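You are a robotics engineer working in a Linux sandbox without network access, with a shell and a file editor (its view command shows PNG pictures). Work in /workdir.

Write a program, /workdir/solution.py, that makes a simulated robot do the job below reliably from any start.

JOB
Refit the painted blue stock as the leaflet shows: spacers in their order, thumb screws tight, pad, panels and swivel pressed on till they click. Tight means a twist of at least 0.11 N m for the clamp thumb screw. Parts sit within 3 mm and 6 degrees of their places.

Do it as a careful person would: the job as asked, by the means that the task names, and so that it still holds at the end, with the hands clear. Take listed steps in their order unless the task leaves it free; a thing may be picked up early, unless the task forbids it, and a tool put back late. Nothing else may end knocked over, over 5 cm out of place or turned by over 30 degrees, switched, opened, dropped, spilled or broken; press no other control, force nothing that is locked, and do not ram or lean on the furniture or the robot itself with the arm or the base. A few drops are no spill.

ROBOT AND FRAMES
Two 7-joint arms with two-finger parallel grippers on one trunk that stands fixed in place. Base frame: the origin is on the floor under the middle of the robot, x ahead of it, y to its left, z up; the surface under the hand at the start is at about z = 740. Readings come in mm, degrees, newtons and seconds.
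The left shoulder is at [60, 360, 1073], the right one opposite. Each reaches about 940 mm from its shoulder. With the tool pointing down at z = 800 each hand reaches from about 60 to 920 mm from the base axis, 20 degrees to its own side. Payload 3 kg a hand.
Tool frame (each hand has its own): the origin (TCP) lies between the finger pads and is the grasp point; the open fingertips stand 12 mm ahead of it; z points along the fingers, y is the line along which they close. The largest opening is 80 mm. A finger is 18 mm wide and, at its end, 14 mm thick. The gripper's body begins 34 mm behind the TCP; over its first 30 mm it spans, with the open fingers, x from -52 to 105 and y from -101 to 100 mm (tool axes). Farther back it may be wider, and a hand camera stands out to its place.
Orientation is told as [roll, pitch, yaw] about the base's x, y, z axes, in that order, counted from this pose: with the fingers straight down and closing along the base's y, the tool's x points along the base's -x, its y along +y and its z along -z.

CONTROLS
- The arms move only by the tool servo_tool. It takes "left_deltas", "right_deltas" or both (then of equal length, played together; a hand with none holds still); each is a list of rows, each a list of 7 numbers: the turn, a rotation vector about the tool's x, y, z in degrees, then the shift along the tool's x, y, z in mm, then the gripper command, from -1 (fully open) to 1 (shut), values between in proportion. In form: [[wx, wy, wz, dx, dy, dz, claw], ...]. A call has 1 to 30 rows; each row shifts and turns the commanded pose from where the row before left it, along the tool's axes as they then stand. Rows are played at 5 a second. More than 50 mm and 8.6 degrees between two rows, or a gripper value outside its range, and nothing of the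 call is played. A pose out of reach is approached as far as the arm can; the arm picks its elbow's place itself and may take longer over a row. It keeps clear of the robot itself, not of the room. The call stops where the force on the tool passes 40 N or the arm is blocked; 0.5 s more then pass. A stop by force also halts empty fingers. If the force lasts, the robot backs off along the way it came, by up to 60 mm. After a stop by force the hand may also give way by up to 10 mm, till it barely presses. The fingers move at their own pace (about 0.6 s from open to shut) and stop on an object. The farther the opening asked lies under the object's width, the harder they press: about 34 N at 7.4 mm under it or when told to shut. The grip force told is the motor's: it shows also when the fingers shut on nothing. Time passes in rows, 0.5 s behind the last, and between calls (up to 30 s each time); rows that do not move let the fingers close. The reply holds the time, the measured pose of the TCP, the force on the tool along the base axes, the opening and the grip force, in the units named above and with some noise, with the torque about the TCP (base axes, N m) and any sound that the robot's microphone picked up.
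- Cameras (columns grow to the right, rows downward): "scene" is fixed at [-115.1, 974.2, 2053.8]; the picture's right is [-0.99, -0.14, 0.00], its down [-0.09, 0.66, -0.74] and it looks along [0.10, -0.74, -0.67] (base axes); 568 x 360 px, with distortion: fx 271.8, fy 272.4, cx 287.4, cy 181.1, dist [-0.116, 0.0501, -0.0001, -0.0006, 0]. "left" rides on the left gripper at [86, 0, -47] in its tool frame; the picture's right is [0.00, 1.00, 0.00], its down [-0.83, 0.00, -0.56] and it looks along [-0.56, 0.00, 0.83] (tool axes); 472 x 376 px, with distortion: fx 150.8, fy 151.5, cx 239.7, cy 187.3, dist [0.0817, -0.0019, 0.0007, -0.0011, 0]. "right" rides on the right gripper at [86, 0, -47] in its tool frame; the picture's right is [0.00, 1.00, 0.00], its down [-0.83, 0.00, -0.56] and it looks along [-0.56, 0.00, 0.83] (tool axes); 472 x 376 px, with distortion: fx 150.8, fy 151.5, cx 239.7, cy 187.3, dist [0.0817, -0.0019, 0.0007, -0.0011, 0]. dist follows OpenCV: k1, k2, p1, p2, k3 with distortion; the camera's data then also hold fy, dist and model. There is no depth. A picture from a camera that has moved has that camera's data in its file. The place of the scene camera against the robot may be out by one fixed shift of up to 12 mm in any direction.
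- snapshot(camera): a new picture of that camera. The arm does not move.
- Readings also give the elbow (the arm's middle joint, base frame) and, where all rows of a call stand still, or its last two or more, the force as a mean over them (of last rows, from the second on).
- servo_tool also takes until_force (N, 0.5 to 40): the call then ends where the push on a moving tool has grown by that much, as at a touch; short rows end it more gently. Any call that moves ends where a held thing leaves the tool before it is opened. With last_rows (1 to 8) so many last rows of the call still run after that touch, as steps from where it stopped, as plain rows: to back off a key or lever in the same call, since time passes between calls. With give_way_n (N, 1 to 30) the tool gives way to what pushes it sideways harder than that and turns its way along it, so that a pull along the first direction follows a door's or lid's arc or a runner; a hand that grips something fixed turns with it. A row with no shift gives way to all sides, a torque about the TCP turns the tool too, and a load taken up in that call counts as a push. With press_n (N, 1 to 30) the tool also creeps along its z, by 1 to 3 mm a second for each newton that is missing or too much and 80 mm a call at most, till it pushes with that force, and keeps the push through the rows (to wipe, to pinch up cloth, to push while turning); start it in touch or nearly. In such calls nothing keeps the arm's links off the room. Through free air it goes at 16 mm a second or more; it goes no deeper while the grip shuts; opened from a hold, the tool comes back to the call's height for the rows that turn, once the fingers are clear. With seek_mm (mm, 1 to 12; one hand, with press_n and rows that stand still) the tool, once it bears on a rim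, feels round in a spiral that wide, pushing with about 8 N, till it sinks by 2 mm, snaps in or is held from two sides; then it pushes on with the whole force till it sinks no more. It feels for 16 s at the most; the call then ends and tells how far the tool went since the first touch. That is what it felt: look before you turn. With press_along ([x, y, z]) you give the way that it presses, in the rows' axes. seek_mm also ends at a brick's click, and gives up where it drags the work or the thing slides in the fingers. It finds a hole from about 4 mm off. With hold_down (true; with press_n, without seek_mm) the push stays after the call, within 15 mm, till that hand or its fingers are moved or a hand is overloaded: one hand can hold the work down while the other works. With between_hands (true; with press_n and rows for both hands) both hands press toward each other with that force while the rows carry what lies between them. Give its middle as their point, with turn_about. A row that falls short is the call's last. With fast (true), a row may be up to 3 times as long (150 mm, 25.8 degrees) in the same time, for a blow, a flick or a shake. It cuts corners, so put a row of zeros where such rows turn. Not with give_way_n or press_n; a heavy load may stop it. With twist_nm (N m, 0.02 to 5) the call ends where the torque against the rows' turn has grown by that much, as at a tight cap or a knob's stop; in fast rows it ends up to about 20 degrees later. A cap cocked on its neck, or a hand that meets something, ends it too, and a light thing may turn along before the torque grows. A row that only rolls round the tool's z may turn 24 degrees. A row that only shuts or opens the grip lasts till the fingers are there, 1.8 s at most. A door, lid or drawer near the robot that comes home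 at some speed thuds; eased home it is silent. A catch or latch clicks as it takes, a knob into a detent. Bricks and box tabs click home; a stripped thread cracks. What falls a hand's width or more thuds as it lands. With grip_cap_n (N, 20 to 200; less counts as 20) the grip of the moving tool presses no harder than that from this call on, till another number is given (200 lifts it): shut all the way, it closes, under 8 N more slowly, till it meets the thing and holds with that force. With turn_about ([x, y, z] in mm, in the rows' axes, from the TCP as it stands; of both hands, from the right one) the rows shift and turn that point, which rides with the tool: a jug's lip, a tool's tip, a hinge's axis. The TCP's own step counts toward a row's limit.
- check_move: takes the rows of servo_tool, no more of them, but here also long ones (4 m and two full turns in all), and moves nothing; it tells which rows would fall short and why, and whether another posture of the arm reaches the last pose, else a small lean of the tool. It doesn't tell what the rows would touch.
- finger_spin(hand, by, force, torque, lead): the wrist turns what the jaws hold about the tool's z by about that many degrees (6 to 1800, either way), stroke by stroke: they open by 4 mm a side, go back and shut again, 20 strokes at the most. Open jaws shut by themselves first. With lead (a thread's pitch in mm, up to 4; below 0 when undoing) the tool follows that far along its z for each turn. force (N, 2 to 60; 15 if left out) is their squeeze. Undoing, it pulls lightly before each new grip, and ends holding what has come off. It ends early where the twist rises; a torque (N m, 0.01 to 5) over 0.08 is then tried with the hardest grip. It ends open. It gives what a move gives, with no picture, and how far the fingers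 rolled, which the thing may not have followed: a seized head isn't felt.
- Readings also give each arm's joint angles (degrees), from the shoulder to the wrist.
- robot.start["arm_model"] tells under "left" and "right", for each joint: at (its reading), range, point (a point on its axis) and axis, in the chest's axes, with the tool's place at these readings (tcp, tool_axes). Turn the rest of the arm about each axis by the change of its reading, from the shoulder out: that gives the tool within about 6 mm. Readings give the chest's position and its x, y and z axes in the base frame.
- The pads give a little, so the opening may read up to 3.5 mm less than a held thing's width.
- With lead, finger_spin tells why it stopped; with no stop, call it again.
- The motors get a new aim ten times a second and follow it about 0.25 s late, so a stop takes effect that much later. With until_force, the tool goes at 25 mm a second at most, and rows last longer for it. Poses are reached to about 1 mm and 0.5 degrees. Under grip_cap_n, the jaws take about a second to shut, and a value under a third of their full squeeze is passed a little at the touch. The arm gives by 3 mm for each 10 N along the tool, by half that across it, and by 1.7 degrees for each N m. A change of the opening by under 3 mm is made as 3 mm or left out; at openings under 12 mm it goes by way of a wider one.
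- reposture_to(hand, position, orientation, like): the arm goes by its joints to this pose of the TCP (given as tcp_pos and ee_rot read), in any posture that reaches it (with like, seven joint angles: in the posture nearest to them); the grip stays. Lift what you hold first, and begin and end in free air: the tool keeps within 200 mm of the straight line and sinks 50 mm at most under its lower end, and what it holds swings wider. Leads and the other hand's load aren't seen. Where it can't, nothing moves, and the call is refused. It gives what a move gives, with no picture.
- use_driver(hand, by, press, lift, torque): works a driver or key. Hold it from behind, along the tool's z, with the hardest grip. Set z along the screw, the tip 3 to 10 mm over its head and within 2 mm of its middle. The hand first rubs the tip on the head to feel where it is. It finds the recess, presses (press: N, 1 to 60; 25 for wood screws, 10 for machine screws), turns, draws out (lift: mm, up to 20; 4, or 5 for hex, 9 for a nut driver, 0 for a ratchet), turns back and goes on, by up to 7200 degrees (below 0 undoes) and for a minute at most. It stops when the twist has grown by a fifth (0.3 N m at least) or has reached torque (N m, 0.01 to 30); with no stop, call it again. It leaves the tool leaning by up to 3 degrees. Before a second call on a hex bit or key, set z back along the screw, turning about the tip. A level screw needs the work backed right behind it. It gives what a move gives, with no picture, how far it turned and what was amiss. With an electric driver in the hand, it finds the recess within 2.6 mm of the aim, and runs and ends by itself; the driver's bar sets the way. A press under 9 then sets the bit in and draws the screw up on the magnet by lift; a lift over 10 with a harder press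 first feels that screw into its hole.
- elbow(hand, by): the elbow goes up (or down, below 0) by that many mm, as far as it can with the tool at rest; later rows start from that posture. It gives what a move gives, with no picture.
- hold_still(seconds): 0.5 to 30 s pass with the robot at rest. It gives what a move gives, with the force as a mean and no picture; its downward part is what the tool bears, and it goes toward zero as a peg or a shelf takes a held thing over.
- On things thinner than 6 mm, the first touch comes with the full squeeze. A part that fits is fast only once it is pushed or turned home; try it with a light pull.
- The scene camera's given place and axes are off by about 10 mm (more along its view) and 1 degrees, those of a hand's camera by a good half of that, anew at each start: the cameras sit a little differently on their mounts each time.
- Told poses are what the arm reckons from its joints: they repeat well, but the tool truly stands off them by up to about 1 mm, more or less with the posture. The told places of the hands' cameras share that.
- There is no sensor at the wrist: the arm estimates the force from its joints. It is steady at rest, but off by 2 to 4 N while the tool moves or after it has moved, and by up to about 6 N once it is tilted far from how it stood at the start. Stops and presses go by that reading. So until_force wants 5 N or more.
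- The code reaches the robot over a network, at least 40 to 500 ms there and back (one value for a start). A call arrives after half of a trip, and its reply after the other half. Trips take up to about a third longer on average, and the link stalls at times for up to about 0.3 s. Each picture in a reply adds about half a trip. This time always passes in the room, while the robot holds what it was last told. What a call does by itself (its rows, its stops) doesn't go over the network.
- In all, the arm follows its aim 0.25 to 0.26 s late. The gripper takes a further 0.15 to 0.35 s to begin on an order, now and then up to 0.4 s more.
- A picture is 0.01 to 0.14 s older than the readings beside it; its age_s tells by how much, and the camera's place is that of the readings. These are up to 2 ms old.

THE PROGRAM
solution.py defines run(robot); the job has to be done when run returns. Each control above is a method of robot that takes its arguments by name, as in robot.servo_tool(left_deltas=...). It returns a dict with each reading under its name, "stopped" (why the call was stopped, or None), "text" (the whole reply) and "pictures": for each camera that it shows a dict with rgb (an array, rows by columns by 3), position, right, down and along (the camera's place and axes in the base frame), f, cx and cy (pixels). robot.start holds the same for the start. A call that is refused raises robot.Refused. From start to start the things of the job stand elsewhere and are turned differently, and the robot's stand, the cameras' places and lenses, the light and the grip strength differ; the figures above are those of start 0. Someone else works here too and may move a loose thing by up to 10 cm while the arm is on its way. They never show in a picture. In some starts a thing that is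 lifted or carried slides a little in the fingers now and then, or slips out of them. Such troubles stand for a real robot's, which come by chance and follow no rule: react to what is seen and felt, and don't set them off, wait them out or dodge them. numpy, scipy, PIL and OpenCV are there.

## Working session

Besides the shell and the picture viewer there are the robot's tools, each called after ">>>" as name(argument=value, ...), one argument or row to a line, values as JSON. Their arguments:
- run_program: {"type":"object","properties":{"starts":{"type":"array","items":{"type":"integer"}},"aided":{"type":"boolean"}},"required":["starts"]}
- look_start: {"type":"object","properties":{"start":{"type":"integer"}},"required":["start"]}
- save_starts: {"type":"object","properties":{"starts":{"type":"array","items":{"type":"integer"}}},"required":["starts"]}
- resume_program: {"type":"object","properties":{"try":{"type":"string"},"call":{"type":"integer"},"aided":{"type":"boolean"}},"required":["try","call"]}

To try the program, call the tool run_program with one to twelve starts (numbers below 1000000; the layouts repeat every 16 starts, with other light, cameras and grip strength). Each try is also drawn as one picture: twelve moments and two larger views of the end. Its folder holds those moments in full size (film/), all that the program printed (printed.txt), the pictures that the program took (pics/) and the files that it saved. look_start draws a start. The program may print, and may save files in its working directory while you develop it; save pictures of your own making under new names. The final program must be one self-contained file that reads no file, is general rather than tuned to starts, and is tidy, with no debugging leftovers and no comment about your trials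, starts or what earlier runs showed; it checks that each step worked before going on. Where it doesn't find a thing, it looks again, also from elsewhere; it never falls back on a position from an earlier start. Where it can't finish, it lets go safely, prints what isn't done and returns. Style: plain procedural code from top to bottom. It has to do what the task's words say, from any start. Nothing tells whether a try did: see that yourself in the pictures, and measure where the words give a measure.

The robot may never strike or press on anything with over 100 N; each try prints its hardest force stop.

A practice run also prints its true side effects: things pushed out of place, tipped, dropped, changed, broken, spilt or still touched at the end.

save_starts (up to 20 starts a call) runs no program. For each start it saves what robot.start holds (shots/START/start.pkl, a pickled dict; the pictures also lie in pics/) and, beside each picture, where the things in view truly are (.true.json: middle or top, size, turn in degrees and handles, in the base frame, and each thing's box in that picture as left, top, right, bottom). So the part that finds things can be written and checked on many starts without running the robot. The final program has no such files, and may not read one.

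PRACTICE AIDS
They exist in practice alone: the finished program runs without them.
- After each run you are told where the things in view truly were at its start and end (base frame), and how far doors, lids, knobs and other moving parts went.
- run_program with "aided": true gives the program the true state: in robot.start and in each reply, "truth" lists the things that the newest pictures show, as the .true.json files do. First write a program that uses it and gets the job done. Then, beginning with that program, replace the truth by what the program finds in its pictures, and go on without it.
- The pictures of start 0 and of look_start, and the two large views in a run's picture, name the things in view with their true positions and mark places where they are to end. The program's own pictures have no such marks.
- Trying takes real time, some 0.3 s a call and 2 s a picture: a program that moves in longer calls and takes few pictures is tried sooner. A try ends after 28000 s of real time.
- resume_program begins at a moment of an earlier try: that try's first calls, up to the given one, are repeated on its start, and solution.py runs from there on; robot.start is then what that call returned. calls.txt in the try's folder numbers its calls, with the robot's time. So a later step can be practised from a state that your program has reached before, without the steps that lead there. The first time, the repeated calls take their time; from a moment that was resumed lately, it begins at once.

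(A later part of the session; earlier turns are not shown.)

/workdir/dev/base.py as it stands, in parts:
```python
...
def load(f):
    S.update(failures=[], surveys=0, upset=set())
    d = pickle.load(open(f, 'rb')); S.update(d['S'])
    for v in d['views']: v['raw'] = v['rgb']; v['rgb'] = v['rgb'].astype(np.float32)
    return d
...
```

```bash
cd /workdir && cat src/f_plan.py
```

```text
# ---------------------------------------------------------------- keeping clear

CELL = 2.0
LOOSE_TOP = 791.0
WRIST_RANGE = (-195.0, 100.0)
ELBOW_UP = [-20.0, -17.0, 0.0, 149.0, 0.0, 48.0, -20.0]
REACH, STEEPEST, UPPER_ARM, FOREARM = 808.0, 54.0, 326.6, 392.8
MEETING = vec(500, 0, 960)
BUTT_ZONE = box((-200, 125), (-268, -160), (BOARD,))
COMB_ZONE = box((-240, -40), (-150, 0), (BOARD,))


def enter(heights, piece):
    """Raises a height map to the top of a convex piece given in the bench frame."""
    hull = cv2.convexHull(((piece[:, :2] - CORNER) / CELL).astype(np.float32))
    layer = cv2.fillConvexPoly(np.zeros_like(heights), np.round(hull * 8).astype(np.int32), piece[:, 2].max(), shift=3)
    np.maximum(heights, layer, out=heights)


def height_map(*left_out):
    heights = np.full((EXTENT[::-1] / CELL).astype(int), TABLE, np.float32)
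    fixed = [(dict(pieces=[WORK_BOARD, *FIXTURES, *NEIGHBOUR]), S["bench"]), (dict(pieces=LEAFLET), S["leaflet"])]
    for shape, pose in fixed + standing(*left_out):
        for piece in shape["pieces"]:
            enter(heights, on_bench(at(pose, piece)))
    return heights


def widened(heights, margin):
    size = 2 * round(margin / CELL) + 1
    return cv2.dilate(heights, cv2.getStructuringElement(cv2.MORPH_ELLIPSE, (size, size)))


def margin_maps(*left_out):
    """Height maps from roomy to tight, each with the cost of needing it."""
    heights = height_map(*left_out)
    return [(widened(heights, 8), 0.0), (widened(heights, 4), 3.0), (widened(heights, 2), 7.0), (heights, 14.0)]


def under(heights, pose, points):
    """The map's values under points that ride on a pose, and the points' own heights."""
    local = at(chain(inverse(S["bench"]), pose), points)
    cells = np.clip(np.round((local[:, :2] - CORNER) / CELL), 0, EXTENT / CELL - 1).astype(int)
    return heights[cells[:, 1], cells[:, 0]], local[:, 2]


def clearance(heights, pose, points):
    below, own = under(heights, pose, points)
    return (own - below).min()


def from_shoulder(hand, pose):
    return at(pose, vec(0, 0, -215)) - vec(60, 360 * SIDE[hand], 1073)


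def wrist_angle(hand, pose, yaw):
    """Rough reading of the last joint for a pose whose yaw is counted without wrapping."""
    return SIDE[hand] * (yaw - heading(from_shoulder(hand, pose)))


def unwrapped_yaw(hand, pose, near=np.mean(WRIST_RANGE)):
    yaw = lean_and_yaw(pose[1])[1]
    return min((yaw - 360, yaw, yaw + 360), key=lambda y: abs(wrist_angle(hand, pose, y) - near))


def wrist_bend(hand, pose):
    """The sixth joint's reading with the arm in the plane of the tool's z, and the span from shoulder to wrist."""
    flange = from_shoulder(hand, pose)
    along = flange @ pose[1][:, 2] + 8
    across = math.sqrt(max(flange @ flange - (along - 8) ** 2, 0)) - 88
    span = math.hypot(along, across)
    corner = math.acos(np.clip((FOREARM ** 2 + span ** 2 - UPPER_ARM ** 2) / (2 * FOREARM * span), -1, 1))
    return math.degrees(math.atan2(across, along) - corner) - 12.1, span


def strain(hand, pose):
    """Cost of a tool pose for the arm: infinite where it is likely out of reach."""
    lean = math.degrees(math.acos(np.clip(-pose[1][2, 2], -1, 1)))
    reach = np.linalg.norm(from_shoulder(hand, pose))
    bend, span = wrist_bend(hand, pose)
    if lean > STEEPEST or reach > REACH or bend < -26 or span < 225:
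        return math.inf
    wrist = wrist_angle(hand, pose, unwrapped_yaw(hand, pose))
    spare = min(wrist - WRIST_RANGE[0], WRIST_RANGE[1] - wrist)
    if spare < 0:
        return math.inf
    return lean / 12 + max(0, reach - 760) / 10 + max(0, 60 - spare) / 15 + max(0, -bend) / 6


def awkwardness(maps, hand, pose, points):
    """Cost of a tool pose among the things on the bench: infinite where the hand does not fit."""
    cost = strain(hand, pose)
    if cost == math.inf or clearance(maps[-1][0], pose, points) < 0.7:
        return math.inf
    cost += 12 * sum(np.linalg.norm(pose[0] - p) < 10 and np.abs(np.diag(R.T @ pose[1])).min() > 0.97
                     for p, R in S["failures"])
    return cost + next(extra for heights, extra in maps if clearance(heights, pose, points) >= 0.7)


def route(hand, start, yaw, end):
    """Poses from start, whose unwrapped yaw is given, to end, with the wrist turning its free way."""
    turned = unwrapped_yaw(hand, end) - yaw
    leans = lean_and_yaw(start[1])[0], lean_and_yaw(end[1])[0]
    count = max(1, math.ceil(abs(turned) / 40))
    return [(start[0] + share * (end[0] - start[0]),
             upright(yaw + share * turned, *(leans[0] + share * (leans[1] - leans[0]))[:2]))
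            for share in np.arange(count + 1) / count]


def present_yaw(hand):
    return unwrapped_yaw(hand, S["command"][hand], S["reply"][hand + "_joint angles"][6])


def free_height(hand, poses, jaws):
    """Height of the TCP at which the hand and its load pass over everything along these poses."""
    heights = np.maximum(widened(height_map(), 14), LOOSE_TOP)
    points = hand_points(jaws, S["jaws"][hand])
    if hand in S["held"]:
        name, held = S["held"][hand][:2]
        points = np.vstack([points, at(held, PARTS[name]["hull"])])
    between = list(poses)
    for a, b in zip(poses, poses[1:]):
        count = math.ceil(np.linalg.norm(b[0] - a[0]) / 20) + 3
        spin = angle_of(b[1] @ a[1].T)
        between += [(a[0] + share * (b[0] - a[0]), turn(share * spin) @ a[1]) for share in np.arange(count) / count]
    return max(pose[0][2] + 12 - clearance(heights, pose, points) for pose in between)


def raised(pose, height):
    return vec(*pose[0][:2], max(pose[0][2], height)), pose[1]


def reachable(hand, poses, spare=0.0):
    """Asks the robot whether the arm can visit these poses in turn from above, and then roll by spare degrees."""
    path, yaw = [S["command"][hand]], present_yaw(hand)
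    for pose in poses:
        path += route(hand, raised(path[-1], 860), yaw, raised(pose, 860)) + [pose]
        yaw = unwrapped_yaw(hand, pose)
    rows = [r for a, b in zip(path, path[1:]) for r in rows_between(hand, a, b, 300.0, 60.0)]
    rows += [row(hand, spare * Z), row(hand, -2 * spare * Z)]
    return listen(S["robot"].check_move(**{hand + "_deltas": rows[:30]}))["text"].startswith("every row")


def travel(hand, p, R, jaws=None):
    """Goes through the free air over the bench to a pose, or to the lowest safe place above it."""
    end = (np.asarray(p, float), R)
    jaws = S["jaws"][hand] if jaws is None else jaws
    pace = 25.0 if hand in S["held"] else 45.0
    across = route(hand, S["command"][hand], present_yaw(hand), end)
    height = free_height(hand, across, jaws)
    across, end = [raised(pose, height) for pose in across], raised(end, free_height(hand, [end], jaws))
    stopped = across[0][0][2] > tool(hand)[0][2] + 2 and move(hand, across[0][0], S["command"][hand][1], step=pace)
    stopped = stopped or move(hand, across[-1][0], R, jaws, pace, via=across[1:-1])
    if not stopped and np.linalg.norm(tool(hand)[0] - end[0]) > 2:
        stopped = move(hand, *end, step=pace)
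    if stopped:
        check_grip(hand)
        raise Trouble("the %s arm was stopped on its way" % hand)
    if np.linalg.norm(tool(hand)[0] - end[0]) > 4 or np.linalg.norm(angle_of(R.T @ tool(hand)[1])) > 3:
        raise Trouble("the %s arm does not reach" % hand)


def lower(hand, p, R, jaws=None):
    """Travels to above a pose, by way of its parking place if the arm is wound up, and sinks to it until a touch."""
    if not reachable(hand, [(p, R)]):
        park(hand)
    travel(hand, p, R, jaws)
    if settle(hand, p, R, guard=9, step=5):
        raise Trouble("the %s hand met something on its way down" % hand)


def twist(hand):
    """How far the upper arm is turned round. It wanders over many moves, and brings the elbow near the trunk."""
    return abs(S["reply"][hand + "_joint angles"][2])


def get_up(hand):
    """Lifts a hand well over the bench.

    Near the trunk or at full stretch, that works only towards the middle of its reach; with the wrist bent
    backwards, only while the tool leans outwards.
    """
    for inward in (0, 1):
        take_pose_as_aim(hand)
        p, R = tool(hand)
        if p[2] < 970:
            backwards = abs(S["reply"][hand + "_joint angles"][4]) > 110
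            lean = 20 * backwards * unit(np.cross(from_shoulder(hand, (p, R)), Z))
            move(hand, vec(p[0] + inward * np.clip(550 - p[0], -150, 150), p[1], 980), turn(lean) @ R, step=20)
    if tool(hand)[0][2] < 950:
        raise Trouble("the %s arm does not get up" % hand)


def park(hand):
    """Takes a hand to its own side, with the elbow up. An arm that is too wound up for that goes by its joints."""
    place = [450.0, 500.0 * SIDE[hand], 1000.0]
    if np.linalg.norm(tool(hand)[0] - place) > 10 and reachable(hand, [(vec(*place), upright())]):
        with contextlib.suppress(Trouble):
            travel(hand, place, upright())
    if np.linalg.norm(tool(hand)[0] - place) < 10 and twist(hand) < 15:
        return
    get_up(hand)
    with contextlib.suppress(S["robot"].Refused):
        call("reposture_to", hand=hand, position=place, orientation=[0.0, 0.0, 0.0], like=ELBOW_UP)
    take_pose_as_aim(hand)
    if np.linalg.norm(tool(hand)[0] - place) > 10:
        raise Trouble("the %s arm does not get out of the way" % hand)


def take_over(hand):
    """Gives one hand the bench to itself."""
    park(other(hand))
    if twist(hand) > 55:
        park(hand)


# ---------------------------------------------------------------- choosing grips

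def hand_for(name):
    """The hand that reaches both the part and its seat the more easily."""
    if PARTS[name]["kind"] == "plate":
        return "right"
    places = [(S["poses"][name][0] + 20 * Z, DOWN), (seat(name)[0] + 20 * Z, DOWN)]
    return min(HANDS, key=lambda hand: max(np.linalg.norm(from_shoulder(hand, place)) for place in places)
               - 60 * (hand == ("right" if name == "cheek rest" else "left")))


def twins(name, pose):
    """The poses in which a symmetric part looks the same."""
    return [pose] + [(pose[0], pose[1] @ spin) for spin in PARTS[name]["spins"]]


def grasps(name):
    """Ways to hold a part: the tool's pose in its axes, the hand's points, a cost, and whether it suits the seat.

    Jaws that meet a screw's faces at a slant would squeeze it out unless they close on the level, hence their slope.
    """
    shape = PARTS[name]
    if "grasps" not in shape:
        shape["grasps"] = []
        screw = shape["kind"] == "screw"
        cants = (0, -7, 7, -14, 14) if shape["kind"] == "panel" else (0,)
        angles = np.arange(-180, 180, 7.5) if screw else np.arange(-45, 46, 7.5)
        spares = (19, 12) if shape["kind"] in ("plate", "cheek") else (14, 8)
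        for (across, centre, width, cost), spare in itertools.product(shape["grips"], spares):
            points, by_faces = hand_points(width + spare, width), across[2] > 0.5
            down, backs = (np.cross(across, Y), (19.5,)) if by_faces else (-Z, (-2, 0, 2, 4, 6))
            for side, angle, cant, back in itertools.product((1, -1), angles, cants, backs):
                y = side * across
                z = turn(-angle * y) @ down
                R = np.c_[np.cross(y, z), y, z] @ turn(cant * X)
                pose = (centre - back * R[:, 2], R)
                shallow = back + width / 2 * math.sin(math.radians(abs(cant)))
                risk = 0 if screw else abs(angle) / 6 + 3 * max(0, shallow - 4)
                if (screw or shallow <= 6) and at(inverse(pose), shape["points"])[:, 2].min() > -31:
                    shape["grasps"].append(dict(
                        pose=pose, width=width, jaws=width + spare, points=points,
                        slope=0.2 if by_faces and across[2] < 1 else 0.5,
                        cost=cost + abs(back) + abs(cant) / 2 + risk + 1.5 * (spares[0] - spare),
                        final=shape["angles"][0] <= angle <= shape["angles"][1] and abs(cant) < 10 and not by_faces))
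    return shape["grasps"]


def rescue_grasps(name):
    """Ways to take up a part that has fallen over."""
    found, shape = [], FALLEN[name]
    for rank, side, spare in itertools.product(range(len(shape["grips"])), (1, -1), (14, 8)):
        across, down, centre, width = shape["grips"][rank]
        y, points = side * across, hand_points(width + spare, width)
        for angle, cant, back in itertools.product(range(-45, 46, 15), shape.get("cants", (0,)), (0, 2, 4)):
            z = turn(-angle * y) @ down
            pose = (centre - back * z, np.c_[np.cross(y, z), y, z] @ turn(cant * X))
            if at(inverse(pose), PARTS[name]["points"])[:, 2].min() > -31:
                found.append(dict(pose=pose, width=width, jaws=width + spare, points=points, style=(rank, side, angle),
                                  cost=rank / 4 + abs(angle) / 10 + abs(cant) / 3 + back + 1.5 * (14 - spare)))
    return found


def ranked(maps, hand, pose, choices):
    """The grasps that can be taken on a part in this pose, as (cost, grasp), the cheapest first."""
    costs = []
    for grasp in choices:
        tool_pose = chain(pose, grasp["pose"])
        if abs(tool_pose[1][2, 1]) < grasp.get("slope", 0.5) and tool_pose[1][2, 2] < -0.5:
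            costs.append((grasp["cost"] + awkwardness(maps, hand, tool_pose, grasp["points"]), grasp))
    return sorted((entry for entry in costs if entry[0] < math.inf), key=lambda entry: entry[0])


def deliveries(maps, hand, name, grip_pose, points):
    """For a part held thus, the tool poses that put it into its seat, as (cost, pose), the cheapest first."""
    costs = []
    for p, R in twins(name, seat(name)):
        tool_pose = chain((p, R), grip_pose)
        letting_go = tool_pose[0] + S["stock"][1] @ PARTS[name]["clear"], tool_pose[1]
        costs.append((awkwardness(maps, hand, letting_go, points), tool_pose))
    return sorted((entry for entry in costs if entry[0] < math.inf), key=lambda entry: entry[0])


def final_grasps(maps, hand, name):
    """The grasps with which a part can be put into its seat, each with the best tool pose there."""
    found = [(grasp, deliveries(maps, hand, name, grasp["pose"], grasp["points"]))
             for grasp in grasps(name) if grasp["final"]]
    return [dict(grasp, cost=grasp["cost"] + ways[0][0], delivery=ways[0][1]) for grasp, ways in found if ways]


def direct_grasp(hand, name):
    maps, pose = margin_maps(name), S["poses"][name]
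    for _, grasp in ranked(maps, hand, pose, final_grasps(maps, hand, name))[:12]:
        if reachable(hand, [chain(pose, grasp["pose"]), grasp["delivery"]]):
            return grasp
    return None


def free_floor(heights, name):
    """For each cell, how far it is from anything but bare board outside the zones where the hands have yet to work."""
    taken = heights.copy()
    for zone in zones_to_keep(name):
        enter(taken, zone + Z)
    return cv2.distanceTransform((taken == BOARD).astype(np.uint8), cv2.DIST_L2, 3) * CELL


def zones_to_keep(name):
    butt = [BUTT_ZONE] if "recoil pad" not in S["done"] else []
    return butt + ([COMB_ZONE] if name != "cheek rest" and SCREWS[1] not in S["done"] else [])


def parkings(hand, name, choices, away):
    """Pairs of one of these grasps and a free place on the board from which the part can go straight to its seat."""
    shape, pose, maps = PARTS[name], S["poses"][name], margin_maps(name)
    finisher = hand_for(name) if shape["kind"] == "plate" else hand
    second, floor = final_grasps(margin_maps(*loose()), finisher, name), free_floor(maps[-1][0], name)
    rest = shape.get("rest", np.eye(3))
    height = BOARD - (shape["points"] @ rest.T)[:, 2].min()
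    places = []
    for x, y, yaw in itertools.product(range(-180, 100, 20), range(-480, 350, 25), range(0, 360, 45)):
        place = bench(vec(x, y, height), turn(yaw * Z) @ rest)
        distance = np.linalg.norm(place[0] - pose[0])
        may_roll_off = shape["kind"] == "screw" and from_the_edge(place[0]) < 30
        if distance >= away and not may_roll_off and under(floor, place, shape["hull"])[0].min() > 8:
            places.append(((distance + np.linalg.norm(place[0] - seat(name)[0])) / 80, place))
    plans = []
    for cost, place in sorted(places, key=lambda entry: entry[0])[:300 if choices else 0]:
        onward = ranked(maps, finisher, place, second)
        for there, grasp in ranked(maps, hand, place, choices)[:1] if onward else ():
            plans.append((cost + there + onward[0][0], grasp, place))
        if len(plans) >= 40:
            break
    return [plan[1:] for plan in sorted(plans, key=lambda plan: plan[0])[:12]]


def relocation(hand, name, away):
    """A grasp that can be taken on a part, and a free place to carry it to; None if there is none."""
    pose = S["poses"][name]
    choices = [dict(grasp, cost=cost) for cost, grasp in ranked(margin_maps(name), hand, pose, grasps(name))[:60]]
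    for grasp, place in parkings(hand, name, choices, away):
        if reachable(hand, [chain(pose, grasp["pose"]), chain(place, grasp["pose"])]):
            return grasp, place
    return None


def swept(grasp):
    """Points of a hand on its way to a grasp, in the part's axes, and the room that each of them needs."""
    points = np.vstack([grasp["points"] - back * Z for back in (0, 10, 25)])
    return at(grasp["pose"], points), np.tile(np.where(grasp["points"][:, 2] > -30, 1.8, 7.0), 3)


def meeting(poses):
    """For two tool poses in a part's axes: the cost of the part's best pose in the air for both arms, and that pose."""
    left, right = (poses[hand][1][:, 2] for hand in HANDS)
    spread = math.degrees(math.acos(np.clip(left @ right, -1, 1)))
    best = (math.inf, None)
    for swing in (0, 30, -30) if 80 < spread < 151 else ():
        across, up = unit(right - left), -unit(left + right)
        place = MEETING, turn(swing * Z) @ np.array([np.cross(across, up), across, up])
        tools = {hand: chain(place, poses[hand]) for hand in HANDS}
        wrists = [abs(wrist_angle(hand, pose, unwrapped_yaw(hand, pose)) + 15) for hand, pose in tools.items()]
        cost = spread / 15 + abs(swing) / 15 + sum(wrists) / 40
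        if max(wrists) < 110 and cost < best[0]:
            best = cost, place
    return best


def offers(giver, name, wanted):
    """Those wanted grasps that the other hand can take while the giver holds up a fallen part, with what that needs."""
    styles, pairs, found = set(), [], []
    for cost, given in ranked(margin_maps(name), giver, S["poses"][name], rescue_grasps(name)):
        if given["style"] not in styles:
            styles.add(given["style"])
            points, room = swept(given)
            tree = cKDTree(points)
            for grasp in wanted:
                more, place = meeting({giver: given["pose"], other(giver): grasp["pose"]})
                if place:
                    offer = dict(grasp, cost=cost + more + grasp["cost"], given=given, meeting=place)
                    pairs.append((tree, room, offer))
    for tree, room, grasp in sorted(pairs, key=lambda pair: pair[2]["cost"]):
        points, needed = swept(grasp)
        gaps, nearest = tree.query(points, distance_upper_bound=15)
        if (gaps > needed + room[nearest % len(room)]).all():
            found.append(grasp)
        if len(found) >= 100:
            break
    return found


def rescue(giver, name):
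    """An offer that both arms can do, and where the other hand then puts the part; None if there is none.

    The swivel, which stands up only in a hole, goes straight to its seat.
    """
    taker, pose = other(giver), S["poses"][name]
    if name == "swivel":
        found = offers(giver, name, final_grasps(margin_maps(name), taker, name))[:12]
        plans = [(grasp, chain(grasp["delivery"], inverse(grasp["pose"]))) for grasp in found]
    else:
        wanted = sorted(grasps(name), key=lambda grasp: grasp["cost"])[:250]
        plans = parkings(taker, name, offers(giver, name, wanted), 0.0)
    for grasp, place in plans:
        if (reachable(giver, [chain(where, grasp["given"]["pose"]) for where in (pose, grasp["meeting"])])
                and reachable(taker, [chain(where, grasp["pose"]) for where in (grasp["meeting"], place)])):
            return grasp, place
    return None


def on_its_lugs(name, pose):
    """The pose that a panel which has tipped onto a long edge has once it is level again; else the pose itself."""
    p, R = pose
    foot = p - 8 * R[:, 2]
    tipped = name == "carbon panel" and abs(R[2, 0]) > 0.25 and foot[2] < floor_under(foot) + 3
    return (vec(foot[0], foot[1], floor_under(foot) + 8), turn(heading(R[:, 0]) * Z)) if tipped else pose


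def cramped(maps, name, pose):
    return clearance(maps[2][0], pose, PARTS[name]["points"]) < -3


def cheapest_stroke(hand, plans):
    """Of (cost, tool pose, shift, the part's pose afterwards), the cheapest that the arm can do, without its cost."""
    for _, pose, by, after in sorted((plan for plan in plans if plan[0] < math.inf), key=lambda plan: plan[0])[:12]:
        if reachable(hand, [pose, (pose[0] + by, pose[1])]):
            return pose, by, after
    return None


def levelling_stroke(hand, name):
    """A slanting stroke of the shut fingertips that presses a tipped panel's raised edge down."""
    maps, normal = margin_maps(name), S["poses"][name][1][:, 2]
    level = on_its_lugs(name, S["poses"][name])
    if normal @ level[1][:, 2] > 0.99 or cramped(maps, name, level) or not ranked(maps, hand, level, grasps(name)):
        return None
    uphill = -unit(normal * vec(1, 1, 0))
    end, by = level[0] + 6 * uphill + 20.2 * Z, 18 * uphill - 10 * Z
    turns = [upright(heading(uphill) + yaw) for yaw in range(0, 360, 90)]
    plans = [(awkwardness(maps, hand, (end, R), hand_points(0)), (end - by, R), by, level) for R in turns]
    return cheapest_stroke(hand, plans)


def free_run(heights, name, way):
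    """The lengths, in steps of 10 mm, by which a part can slide along a way without running into anything."""
    (p, R), hull, lengths = S["poses"][name], PARTS[name]["hull"], []
    allowed = np.maximum(*under(heights, (p, R), hull)) + 1
    for length in range(10, 260, 10):
        x, y, _ = on_bench(p + length * way)
        if (under(heights, (p + length * way, R), hull)[0] > allowed).any() or min(x - TABLE_FRONT, y - TABLE_END) < 40:
            break
        lengths.append(length)
    return lengths


def pushing_stroke(hand, name, last_resort=False):
    """A level stroke of the shut fingertips that pushes a part to where the fingers can get at it, or further still.

    As a last resort, a place where they only just fit will do, or a part of the way there.
    """
    def prospect(by):
        after = on_its_lugs(name, (p + by, R))
        onward = ranked(maps if last_resort else maps[:2], hand, after, choices)
        return onward[0][0] / 4 + 20 * cramped(maps, name, after) if onward else math.inf

    (p, R), maps, plans = S["poses"][name], margin_maps(name), []
    choices = rescue_grasps(name) if has_fallen(name, (p, R)) else grasps(name)[::3]
    edge = heading(R[:, np.abs(R[2, :2]).argmin()])
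    lenient = cv2.erode(maps[-1][0], np.ones((3, 3), np.uint8))
    for angle in range(0, 360, 15):
        way = S["bench"][1] @ turn(angle * Z) @ X
        lengths = free_run(lenient, name, way)
        enough = next((length for length in lengths[:2] + lengths[2::3] if prospect(length * way) < math.inf), None)
        if enough is None:
            continue
        oblique = abs(math.sin(math.radians(2 * (heading(way) - edge)))) * (name not in SCREWS)
        lengths = [length for length in lengths if length <= enough + 30 and (last_resort or length > enough - 30)]
        costs = {length: min(prospect(length * way), 40 if last_resort else math.inf) + 35 * oblique + enough / 15
                 - (length - enough) / 5 for length in lengths}
        for cost, pose, run in pushers(maps, hand, at((p, R), PARTS[name]["pieces"][0]), way, max(costs) + 10):
            more, length = min(((costs[length], length) for length in costs if length < run), default=(math.inf, 0))
            plans.append((cost + more, pose, (length + 10) * way, (p + length * way, R)))
    return cheapest_stroke(hand, plans)


def pushers(maps, hand, body, way, most):
    """Tool poses with the shut fingertips low behind a body, as (cost, pose, how far they can go along a way)."""
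    points, middle, found = hand_points(0), body.mean(0), []
    along = (body - middle) @ way
    behind, rear = middle + (along.min() - 5) * way, body[along < along.min() + 2]
    highest = min(max(middle[2], rear[:, 2].mean() - 3), body[:, 2].max() - 4)
    for yaw, skew, roll, pitch in itertools.product(range(0, 360, 90), (0, 14, -14), (0, 12, -12), (0, 7, 11, -7, -16)):
        R = upright(heading(way) + yaw + skew, roll, pitch)
        tips = points[points[:, 2] > 14.5 - np.ptp(body[:, 2])] @ R.T
        for aside in (0, 6, -6):
            p = behind + aside * np.cross(way, Z) - (tips @ way).max() * way - 10 * R[:, 2]
            p[2] = highest - tips[:, 2].min()
            rooms = (clearance(maps[-1][0], (p + length * way, R), points) - 1.5 for length in range(0, most + 1, 10))
            rooms = list(itertools.takewhile(lambda room: room > 0, rooms))
            if len(rooms) > 2:
                low, run = p - min(rooms) * Z, 10 * (len(rooms) - 1)
                cost = max(awkwardness(maps, hand, (low + share * run * way, R), points) for share in (0, 0.5, 1))
                found.append((cost + abs(aside) / 2 + abs(skew) / 3, (low, R), run))
    return found
```

```bash
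cd /workdir && python3 - <<'E'
import json,glob,os
L=[]
for f in glob.glob('runs/088_start210/pics/*.json'):
    n=os.path.basename(f)[:-5]; k,h=n.split('_'); d=json.load(open(f))
    L.append((int(k),h,d['position'],d['along'],d['right']))
for l in sorted(L):
    if 660<l[0]<930: print(l[0],l[1],l[2],[round(x,2) for x in l[3]],[round(x,2) for x in l[4]])
E
sed -n '690,820p' runs/088_start210/calls.txt | awk '{printf "%s:%s:%s ", $1,$2,substr($4,1,5)} END {print ""}'
```

```text
696 right [611.4, -115.3, 909.3] [0.56, 0.0, -0.83] [-0.0, 1.0, 0.0]
700 right [556.9, -60.1, 910.1] [0.56, -0.0, -0.83] [-0.0, 1.0, -0.0]
704 right [612.0, -5.4, 909.6] [0.56, 0.0, -0.83] [-0.0, 1.0, -0.0]
731 right [609.6, -58.2, 934.0] [0.56, 0.0, -0.83] [-0.0, 1.0, -0.0]
735 right [553.8, -4.0, 934.1] [0.56, 0.0, -0.83] [-0.0, 1.0, 0.0]
739 right [609.8, 52.0, 934.3] [0.56, -0.0, -0.83] [0.01, 1.0, 0.0]
743 right [679.1, 64.3, 934.2] [-0.05, 0.56, -0.83] [-1.0, -0.09, -0.0]
747 right [629.6, 4.0, 933.7] [-0.05, 0.56, -0.83] [-1.0, -0.09, -0.0]
751 right [569.7, 54.4, 934.8] [-0.05, 0.56, -0.83] [-1.0, -0.08, 0.0]
756 right [473.1, -176.5, 894.7] [0.56, 0.0, -0.83] [0.0, 1.0, 0.0]
760 right [417.6, -232.2, 894.6] [0.56, 0.0, -0.83] [0.0, 1.0, 0.0]
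764 right [472.9, -286.6, 893.9] [0.56, -0.0, -0.83] [0.0, 1.0, -0.01]
767 right [490.4, -316.4, 861.1] [-0.02, 0.58, -0.81] [-1.0, -0.06, -0.02]
773 right [420.2, 38.9, 888.9] [0.56, 0.0, -0.83] [-0.01, 1.0, -0.0]
786 right [538.1, -8.8, 895.1] [0.36, 0.43, -0.82] [-0.76, 0.65, 0.0]
790 right [461.0, -15.3, 895.6] [0.36, 0.43, -0.83] [-0.77, 0.64, 0.0]
794 right [454.2, 63.2, 895.2] [0.36, 0.43, -0.83] [-0.77, 0.64, -0.0]
798 right [418.4, 37.4, 869.1] [0.55, 0.12, -0.83] [-0.01, 0.99, 0.13]
809 right [509.2, -12.1, 885.1] [-0.0, 0.57, -0.82] [-1.0, 0.0, 0.0]
839 right [465.9, 62.8, 949.4] [0.33, 0.0, -0.94] [0.0, 1.0, 0.0]
843 right [615.4, -96.2, 948.6] [0.56, -0.0, -0.83] [0.0, 1.0, -0.0]
847 right [465.4, -197.0, 949.3] [0.33, -0.0, -0.94] [0.0, 1.0, -0.0]
853 left [465.1, 282.1, 950.6] [0.33, -0.0, -0.94] [-0.0, 1.0, -0.0]
857 left [615.3, 333.0, 950.2] [0.56, -0.0, -0.83] [0.0, 1.0, -0.0]
861 left [613.6, 532.4, 950.5] [0.56, 0.0, -0.83] [-0.0, 1.0, -0.0]
865 left [464.7, 511.2, 951.4] [0.32, 0.0, -0.95] [-0.0, 1.0, 0.0]
869 left [609.4, 127.5, 935.5] [0.56, -0.0, -0.83] [0.0, 1.0, -0.0]
873 left [553.9, 71.2, 934.6] [0.56, 0.0, -0.83] [-0.0, 1.0, 0.0]
877 left [608.8, 15.9, 934.8] [0.56, 0.0, -0.83] [-0.0, 1.0, 0.0]
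888 left [521.0, 161.7, 951.0] [0.32, 0.0, -0.95] [0.0, 1.0, 0.0]
892 left [670.9, 212.8, 951.0] [0.56, -0.0, -0.83] [0.0, 1.0, -0.0]
896 left [669.5, 412.0, 951.2] [0.56, 0.0, -0.83] [-0.0, 1.0, 0.0]
900 left [519.7, 391.8, 950.4] [0.33, 0.01, -0.94] [0.0, 1.0, 0.01]
906 right [519.9, -55.7, 948.0] [0.33, 0.0, -0.94] [0.01, 1.0, 0.0]
910 right [671.6, -215.7, 949.9] [0.56, -0.0, -0.83] [-0.0, 1.0, -0.0]
914 right [521.3, -316.2, 948.8] [0.33, -0.0, -0.95] [-0.0, 1.0, -0.0]
921 left [612.1, 125.1, 935.6] [0.57, 0.0, -0.82] [-0.0, 1.0, 0.0]
925 left [556.8, 70.0, 935.9] [0.56, 0.0, -0.83] [-0.0, 1.0, 0.0]
929 left [612.0, 15.1, 935.4] [0.56, -0.0, -0.83] [0.01, 1.0, 0.0]
690:939.2:check 691:940.5:servo 692:941.7:servo 693:942.0:snaps 694:942.4:check 695:943.6:servo 696:944.7:servo 697:945.0:snaps 698:945.7:check 699:949.7:servo 700:950.9:servo 701:951.2:snaps 702:951.6:check 703:952.8:servo 704:953.9:servo 705:954.2:snaps 706:954.6:check 707:955.8:servo 708:957.0:servo 709:957.2:snaps 710:959.0:check 711:962.2:servo 712:962.5:snaps 713:965.0:servo 714:966.4:servo 715:967.7:servo 716:969.1:servo 717:972.3:servo 718:972.6:snaps 719:975.5:servo 720:976.5:servo 721:977.4:servo 722:978.4:servo 723:979.4:servo 724:982.7:servo 725:984.9:servo 726:986.5:servo 727:986.9:check 728:987.9:servo 729:990.3:servo 730:991.4:servo 731:991.7:snaps 732:992.1:check 733:993.3:servo 734:994.5:servo 735:994.7:snaps 736:995.1:check 737:996.4:servo 738:997.5:servo 739:997.8:snaps 740:999.1:check 741:1001.5:servo 742:1001.7:snaps 743:1004.6:servo 744:1005.8:servo 745:1006.8:servo 746:1007.8:servo 747:1008.7:servo 748:1010.8:servo 749:1012.2:servo 750:1013.6:servo 751:1016.7:servo 752:1017.7:servo 753:1018.0:snaps 754:1020.9:servo 755:1021.9:servo 756:1022.9:servo 757:1023.8:servo 758:1024.8:servo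 759:1027.5:servo 760:1028.9:servo 761:1030.2:servo 762:1031.6:servo 763:1032.6:servo 764:1033.6:servo 765:1034.5:servo 766:1035.5:servo 767:1037.9:servo 768:1040.8:servo 769:1041.8:servo 770:1043.6:servo 771:1045.2:servo 772:1045.4:check 773:1046.4:servo 774:1049.6:servo 775:1050.6:servo 776:1053.2:servo 777:1054.2:servo 778:1056.6:servo 779:1056.9:check 780:1062.8:servo 781:1064.0:servo 782:1064.2:snaps 783:1064.7:check 784:1066.7:servo 785:1067.8:servo 786:1068.1:snaps 787:1068.5:check 788:1070.3:servo 789:1071.5:servo 790:1071.7:snaps 791:1072.1:check 792:1074.5:servo 793:1074.8:check 794:1076.8:servo 795:1078.0:servo 796:1078.2:snaps 797:1078.6:check 798:1080.2:servo 799:1081.4:servo 800:1081.7:snaps 801:1082.1:check 802:1083.9:servo 803:1085.0:servo 804:1085.3:snaps 805:1085.7:check 806:1087.3:servo 807:1088.5:servo 808:1088.8:snaps 809:1089.7:check 810:1092.5:servo 811:1093.7:servo 812:1093.9:snaps 813:1094.3:check 814:1095.6:servo 815:1096.8:servo 816:1097.1:snaps 817:1097.5:check 818:1098.7:servo 819:1099.8:servo 820:1100.1:snaps 
```

```bash
cd /workdir && python3 - <<'E'
from PIL import Image, ImageDraw
ids=['756_right','760_right','764_right','767_right','773_right','786_right','790_right','794_right','798_right','809_right','839_right','873_left']
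W,H=472,376
im=Image.new('RGB',(W*4,H*3))
for i,n in enumerate(ids):
    a=Image.open('runs/088_start210/pics/%s.png'%n).convert('RGB'); ImageDraw.Draw(a).text((4,4),n,fill='yellow'); im.paste(a,(W*(i%4),H*(i//4)))
im.save('v/a.png')
E
cat src/i_seat.py
```

```text
# ---------------------------------------------------------------- seating parts

RISE = 13.6
FINGER_EDGE = vec(-9, 0, 12.5)
SPOTS = box(np.arange(-6, 6.1, 0.25), np.arange(-6, 6.1, 0.25), (0,))[:, :2]
LATTICE = sorted((1.5 * vec(a + b / 2, b * 0.866) for a in range(-2, 3) for b in range(-2, 3)), key=np.linalg.norm)[:13]


def on_the_stock(x, y, z):
    return chain(S["stock"], (vec(x, y, z), np.eye(3)))


def likeliest_spot(tried):
    """Where the holes most likely are, from the offsets and depths tried: on a bevelled rim a part sinks a little."""
    odds = np.exp(-(SPOTS ** 2).sum(1) / 8)
    for a, b, depth in tried:
        apart = np.linalg.norm(SPOTS - (a, b), axis=1)
        sunk = max(0, depth - np.percentile([entry[2] for entry in tried[-10:]], 25))
        on_rim, on_flat = (np.exp(-3 * (sunk - expected) ** 2) for expected in (np.maximum(1.9 - 1.2 * apart, 0), 0))
        odds *= np.clip((apart - 0.3) / 0.7, 0.05, 1) * (on_rim + 0.4 * on_flat + 0.02)
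    return SPOTS[odds.argmax()]


def hop(hand, mouth, way, depth, limit):
    """Tries the held part at offsets round the tool pose at its holes' mouths, until it slips in."""
    first = S["stock"][1] @ (Y if abs(way @ S["stock"][1][:, 0]) > 0.7 else X)
    axes, tried = np.array([first, np.cross(way, first), way]), []
    for _ in range(40):
        start = mouth[0] + vec(*likeliest_spot(tried), -3.5) @ axes
        if settle(hand, start, mouth[1], guard=9, step=5) or np.linalg.norm(tool(hand)[0] - start) > 2.5:
            check_grip(hand)
            break
        feel(hand, (3.5 + depth) * way, limit)
        check_grip(hand)
        tried.append(axes @ (tool(hand)[0] - mouth[0]))
        if tried[-1][2] > 3.2:
            return
        move(hand, start, step=3)
    S["failures"].append(mouth)
    raise Trouble("the %s did not find its holes" % S["held"][hand][0])


def level(hand, pose):
    """Stands the held part on the board under this pose, which sets it level and shows its height in the fingers."""
    stand = pose[0] - RISE * Z, pose[1]
    touch_down(hand, stand)
    press(hand, -Z, 12)
    now = chain(tool(hand), S["held"][hand][1])
    levelled = turn(heading(now[1][:, 0]) * Z)
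    p = tool(hand)[0] + levelled @ now[1].T @ (now[0] - tool(hand)[0])
    S["held"][hand][1] = chain(inverse(tool(hand)), (vec(p[0], p[1], stand[0][2]), levelled))
    S["held"][hand][3] = stand
    move(hand, tool(hand)[0], step=2)


def slide_in(hand, mouth, way, depth, back):
    """Slides the held part level onto its rods or into its holes, as far as the fingers allow, and lets go."""
    level(hand, (mouth[0] - 6 * way, mouth[1]))
    hop(hand, holding_pose(hand, mouth), way, 8, 5.5)
    feel(hand, depth * way, 7, 2.5)
    shift(hand, -back * way)
    let_go(hand, 5.2, min(0, back - 2.7) * way)


def bring_pad(hand, name):
    """The rods stand out less than a finger is thick, so both hands carry the pad onto them by its ends."""
    for _ in range(5):
        mouth = on_the_stock(ROD_MIDDLE, ROD_TIPS - 13, 0)
        x, y, _ = at(inverse(mouth), S["poses"][name][0])
        if abs(x) < 6 and y > -14 and np.linalg.norm(angle_of(mouth[1].T @ S["poses"][name][1])) < 12:
            pinch_on(name, mouth)
            take_over(hand)
        else:
            fetch(hand, name)
            level(hand, (mouth[0] - 8 * mouth[1][:, 1], mouth[1]))
            let_go(hand, 8.0)
        locate(hand, name)
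        if on_stock(name, S["poses"][name]):
            return
    raise Trouble("the pad did not find the rods")


def pinch(pad):
    """Presses the shut fingers of both hands against the ends of the pad."""
    square = S["stock"][1]
    across = square[:, 0]
    turns = square @ upright(0, 0, -12), square @ turn(25 * X) @ upright(0, 0, 4)
    ends = at(pad, [(-67.5, -2, -0.5), (67.5, -2, 2.5)]) - [turns[0] @ FINGER_EDGE, turns[1] @ vec(9, 0, 7)]
    take_over("right")
    lower("right", ends[1] + 4 * across, turns[1], 0)
    lower("left", ends[0] - 4 * across, turns[0], 0)
    for _ in range(5):
        misses = ends - both_places()
        shift_both(*(np.outer((2.9, -2.9), across) + 1.2 * (misses - np.outer(misses @ across, across))), 1.0)


def creep_both(way, limit, count, together):
    """Steps on with both hands until they feel a touch: either of them, or each for itself."""
    resting = both_forces() @ way
    for _ in range(count):
        free = both_forces() @ way > resting - limit
        if not (free.all() if together else free.any()):
            break
        shift_both(*np.outer(free, 1.5 * way), 1.0)


def pinch_on(name, mouth):
    across, way, _ = mouth[1].T
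    stand = mouth[0] - 8 * way - RISE * Z
    pinch(S["poses"][name])
    ends = at(S["poses"][name], [-67.5 * X, 67.5 * X])
    settle_both(both_places() + np.outer((stand - ends) @ way, way), across)
    creep_both(-Z, 2.5, 14, False)
    grips = both_places() - stand
    grips -= across * ((grips @ across).mean() + 0.4)
    for a, b in LATTICE:
        settle_both(grips + mouth[0] - 3 * way + a * across + b * Z, across)
        creep_both(way, 4.0, 10, True)
        depths = (both_places() - grips - mouth[0]) @ way
        if depths.min() > 6:
            break
        grips += way * np.clip(depths.min() - 1, 0, 1.5)
        shift_both(-6 * way, -6 * way)
    else:
        settle_both(grips + stand + RISE * Z, across)
        settle_both(grips + stand, across)
    S["poses"][name] = (both_places() - grips).mean(0), mouth[1]
    shift_both(-16 * across - 2 * way, 16 * across - 2 * way, 2.0)
    for hand in HANDS:
        take_pose_as_aim(hand)
        shift(hand, 70 * Z - 10 * SIDE[hand] * across, step=15)


def drop_in(hand, name):
    """Puts the held screw, panel or swivel into its holes in the top of the stock."""
    maps, depth = margin_maps(name), 14.0 if PARTS[name]["kind"] == "screw" else 8.0
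    for _ in range(2):
        grip_pose, points = inverse(S["held"][hand][1]), hand_points(opening(hand), opening(hand) + 12)
        ways = deliveries(maps, hand, name, grip_pose, points)
        way = next((pose for spare in (15, 0) for _, pose in ways if reachable(hand, [pose], spare)), None)
        if not way:
            raise Trouble("the %s sits too askew in the fingers" % name)
        goal = chain(way, S["held"][hand][1])
        travel(hand, *way)
        shift(hand, 0.0, rest=1)
        look_in_hand(hand)
        if np.linalg.norm(angle_of(holding_pose(hand, goal)[1] @ way[1].T)) < 4:
            break
    p, R = holding_pose(hand, goal)
    hop(hand, (p + depth * Z, R), -Z, 10, 7.0)
    if name == "swivel" and opening(hand) < 20:
        click_home(hand, -Z, (12, 18, 24, 30))
        move(hand, 0.8 * tool(hand)[0] + 0.2 * S["command"][hand][0], step=2)
    let_go(hand)


def click_home(hand, way, forces):
    """Presses ever harder until the part clicks; the last push goes on to where the arm stops by itself."""
    for newtons in forces:
        if not S["latched"]:
            press(hand, way, newtons)
    if not S["latched"]:
        move(hand, S["command"][hand][0] + 4 * way, step=0.5, rest=3)


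def easy_turn(hand, p):
    """An upright tool rotation at this place that leaves the wrist in the middle of its range."""
    return upright(heading(from_shoulder(hand, (p, DOWN))) + SIDE[hand] * np.mean(WRIST_RANGE))


def reach_behind(hand, point, way):
    """Sets the edge of the fingers a little behind a point that is to be pushed along way."""
    R = turn(10 * np.cross(way, Z)) @ upright(heading(way))
    lower(hand, point - 8 * way - R @ FINGER_EDGE, R, 0)


def back_out(hand, way):
    move(hand, tool(hand)[0] - 10 * way, step=4)
    shift(hand, 50 * Z, step=15)


def push_plate(hand, name):
    way = S["stock"][1][:, 1]
    gap = (seat(name)[0] - S["poses"][name][0]) @ way
    reach_behind(hand, seat(name)[0] - (gap + PARTS[name]["thickness"] / 2 + 3) * way, way)
    feel(hand, (gap + 20) * way, 8, 2.5)
    if name in SPACERS:
        return back_out(hand, way)
    lower("left", at(S["stock"], vec(-6, 17.5, 38.5)), upright(), 0)
    feel("left", -12 * Z)
    press("left", -Z, 25, hold_down=True)
    click_home(hand, way, (16, 24, 30))
    back_out(hand, way)
    take_pose_as_aim("left")
    shift("left", 50 * Z, step=15)
    park("left")


def push_cheek_rest(hand, name):
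    """Pushes with sloping fingers under its back, which lift it over the stock's supports, and notes where it ends."""
    way, heel = S["stock"][1][:, 0], at(seat(name), vec(-12.3, 0, -11.5))
    short = (seat(name)[0] - S["poses"][name][0]) @ way
    R = turn(30 * np.cross(way, Z)) @ upright(heading(-way))
    lower(hand, heel - (short + 12) * way - R @ vec(9, 0, 3), R, 60)
    for rise in (0, 3, -3, 4):
        shift(hand, rise * Z + min(rise, 0) * way, step=1.0)
        feel(hand, (short + 20) * way, 7, 2.5)
        short = ((heel - tool(hand)[0]) @ R[:, 0] - 9) / (way @ R[:, 0])
        if short < 3:
            break
    S["poses"][name] = seat(name)[0] - short * way, S["stock"][1]
    move(hand, tool(hand)[0] - 6 * way, step=3)
    back_out(hand, way)


def square_up(hand, name):
    """Shuts the fingers on the flat of the swivel's loop, which turns it square to the stock unless it is latched."""
    lower(hand, at(seat(name), 29 * Z), S["stock"][1] @ upright(-90 * SIDE[hand]), 30)
    grip(hand, 0)
    grip(hand, 30)


def press_on_top(hand, name):
    if name == "swivel":
        square_up(hand, name)
    top = at(seat(name), vec(0, 0, PARTS[name]["points"][:, 2].max() + 12.5))
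    lower(hand, top + 11 * Z, easy_turn(hand, top), 0)
    feel(hand, -16 * Z, 6)
    click_home(hand, -Z, (14, 22, 26, 30))
    move(hand, top + 20 * Z, step=5)


def tighten(hand, name):
    """Spins a thumb screw down. Returns whether it came tight."""
    p = seat(name)[0] + 8.5 * Z
    R = easy_turn(hand, p)
    lower(hand, p, R, 42)
    for _ in range(7):
        stopped = call("finger_spin", hand=hand, by=720, lead=1.0, force=15, torque=0.2)["stopped"]
        take_pose_as_aim(hand)
        if stopped:
            break
        settle(hand, p, R)
    shift(hand, 30 * Z, step=10)
    return "torque" in (stopped or "")
```

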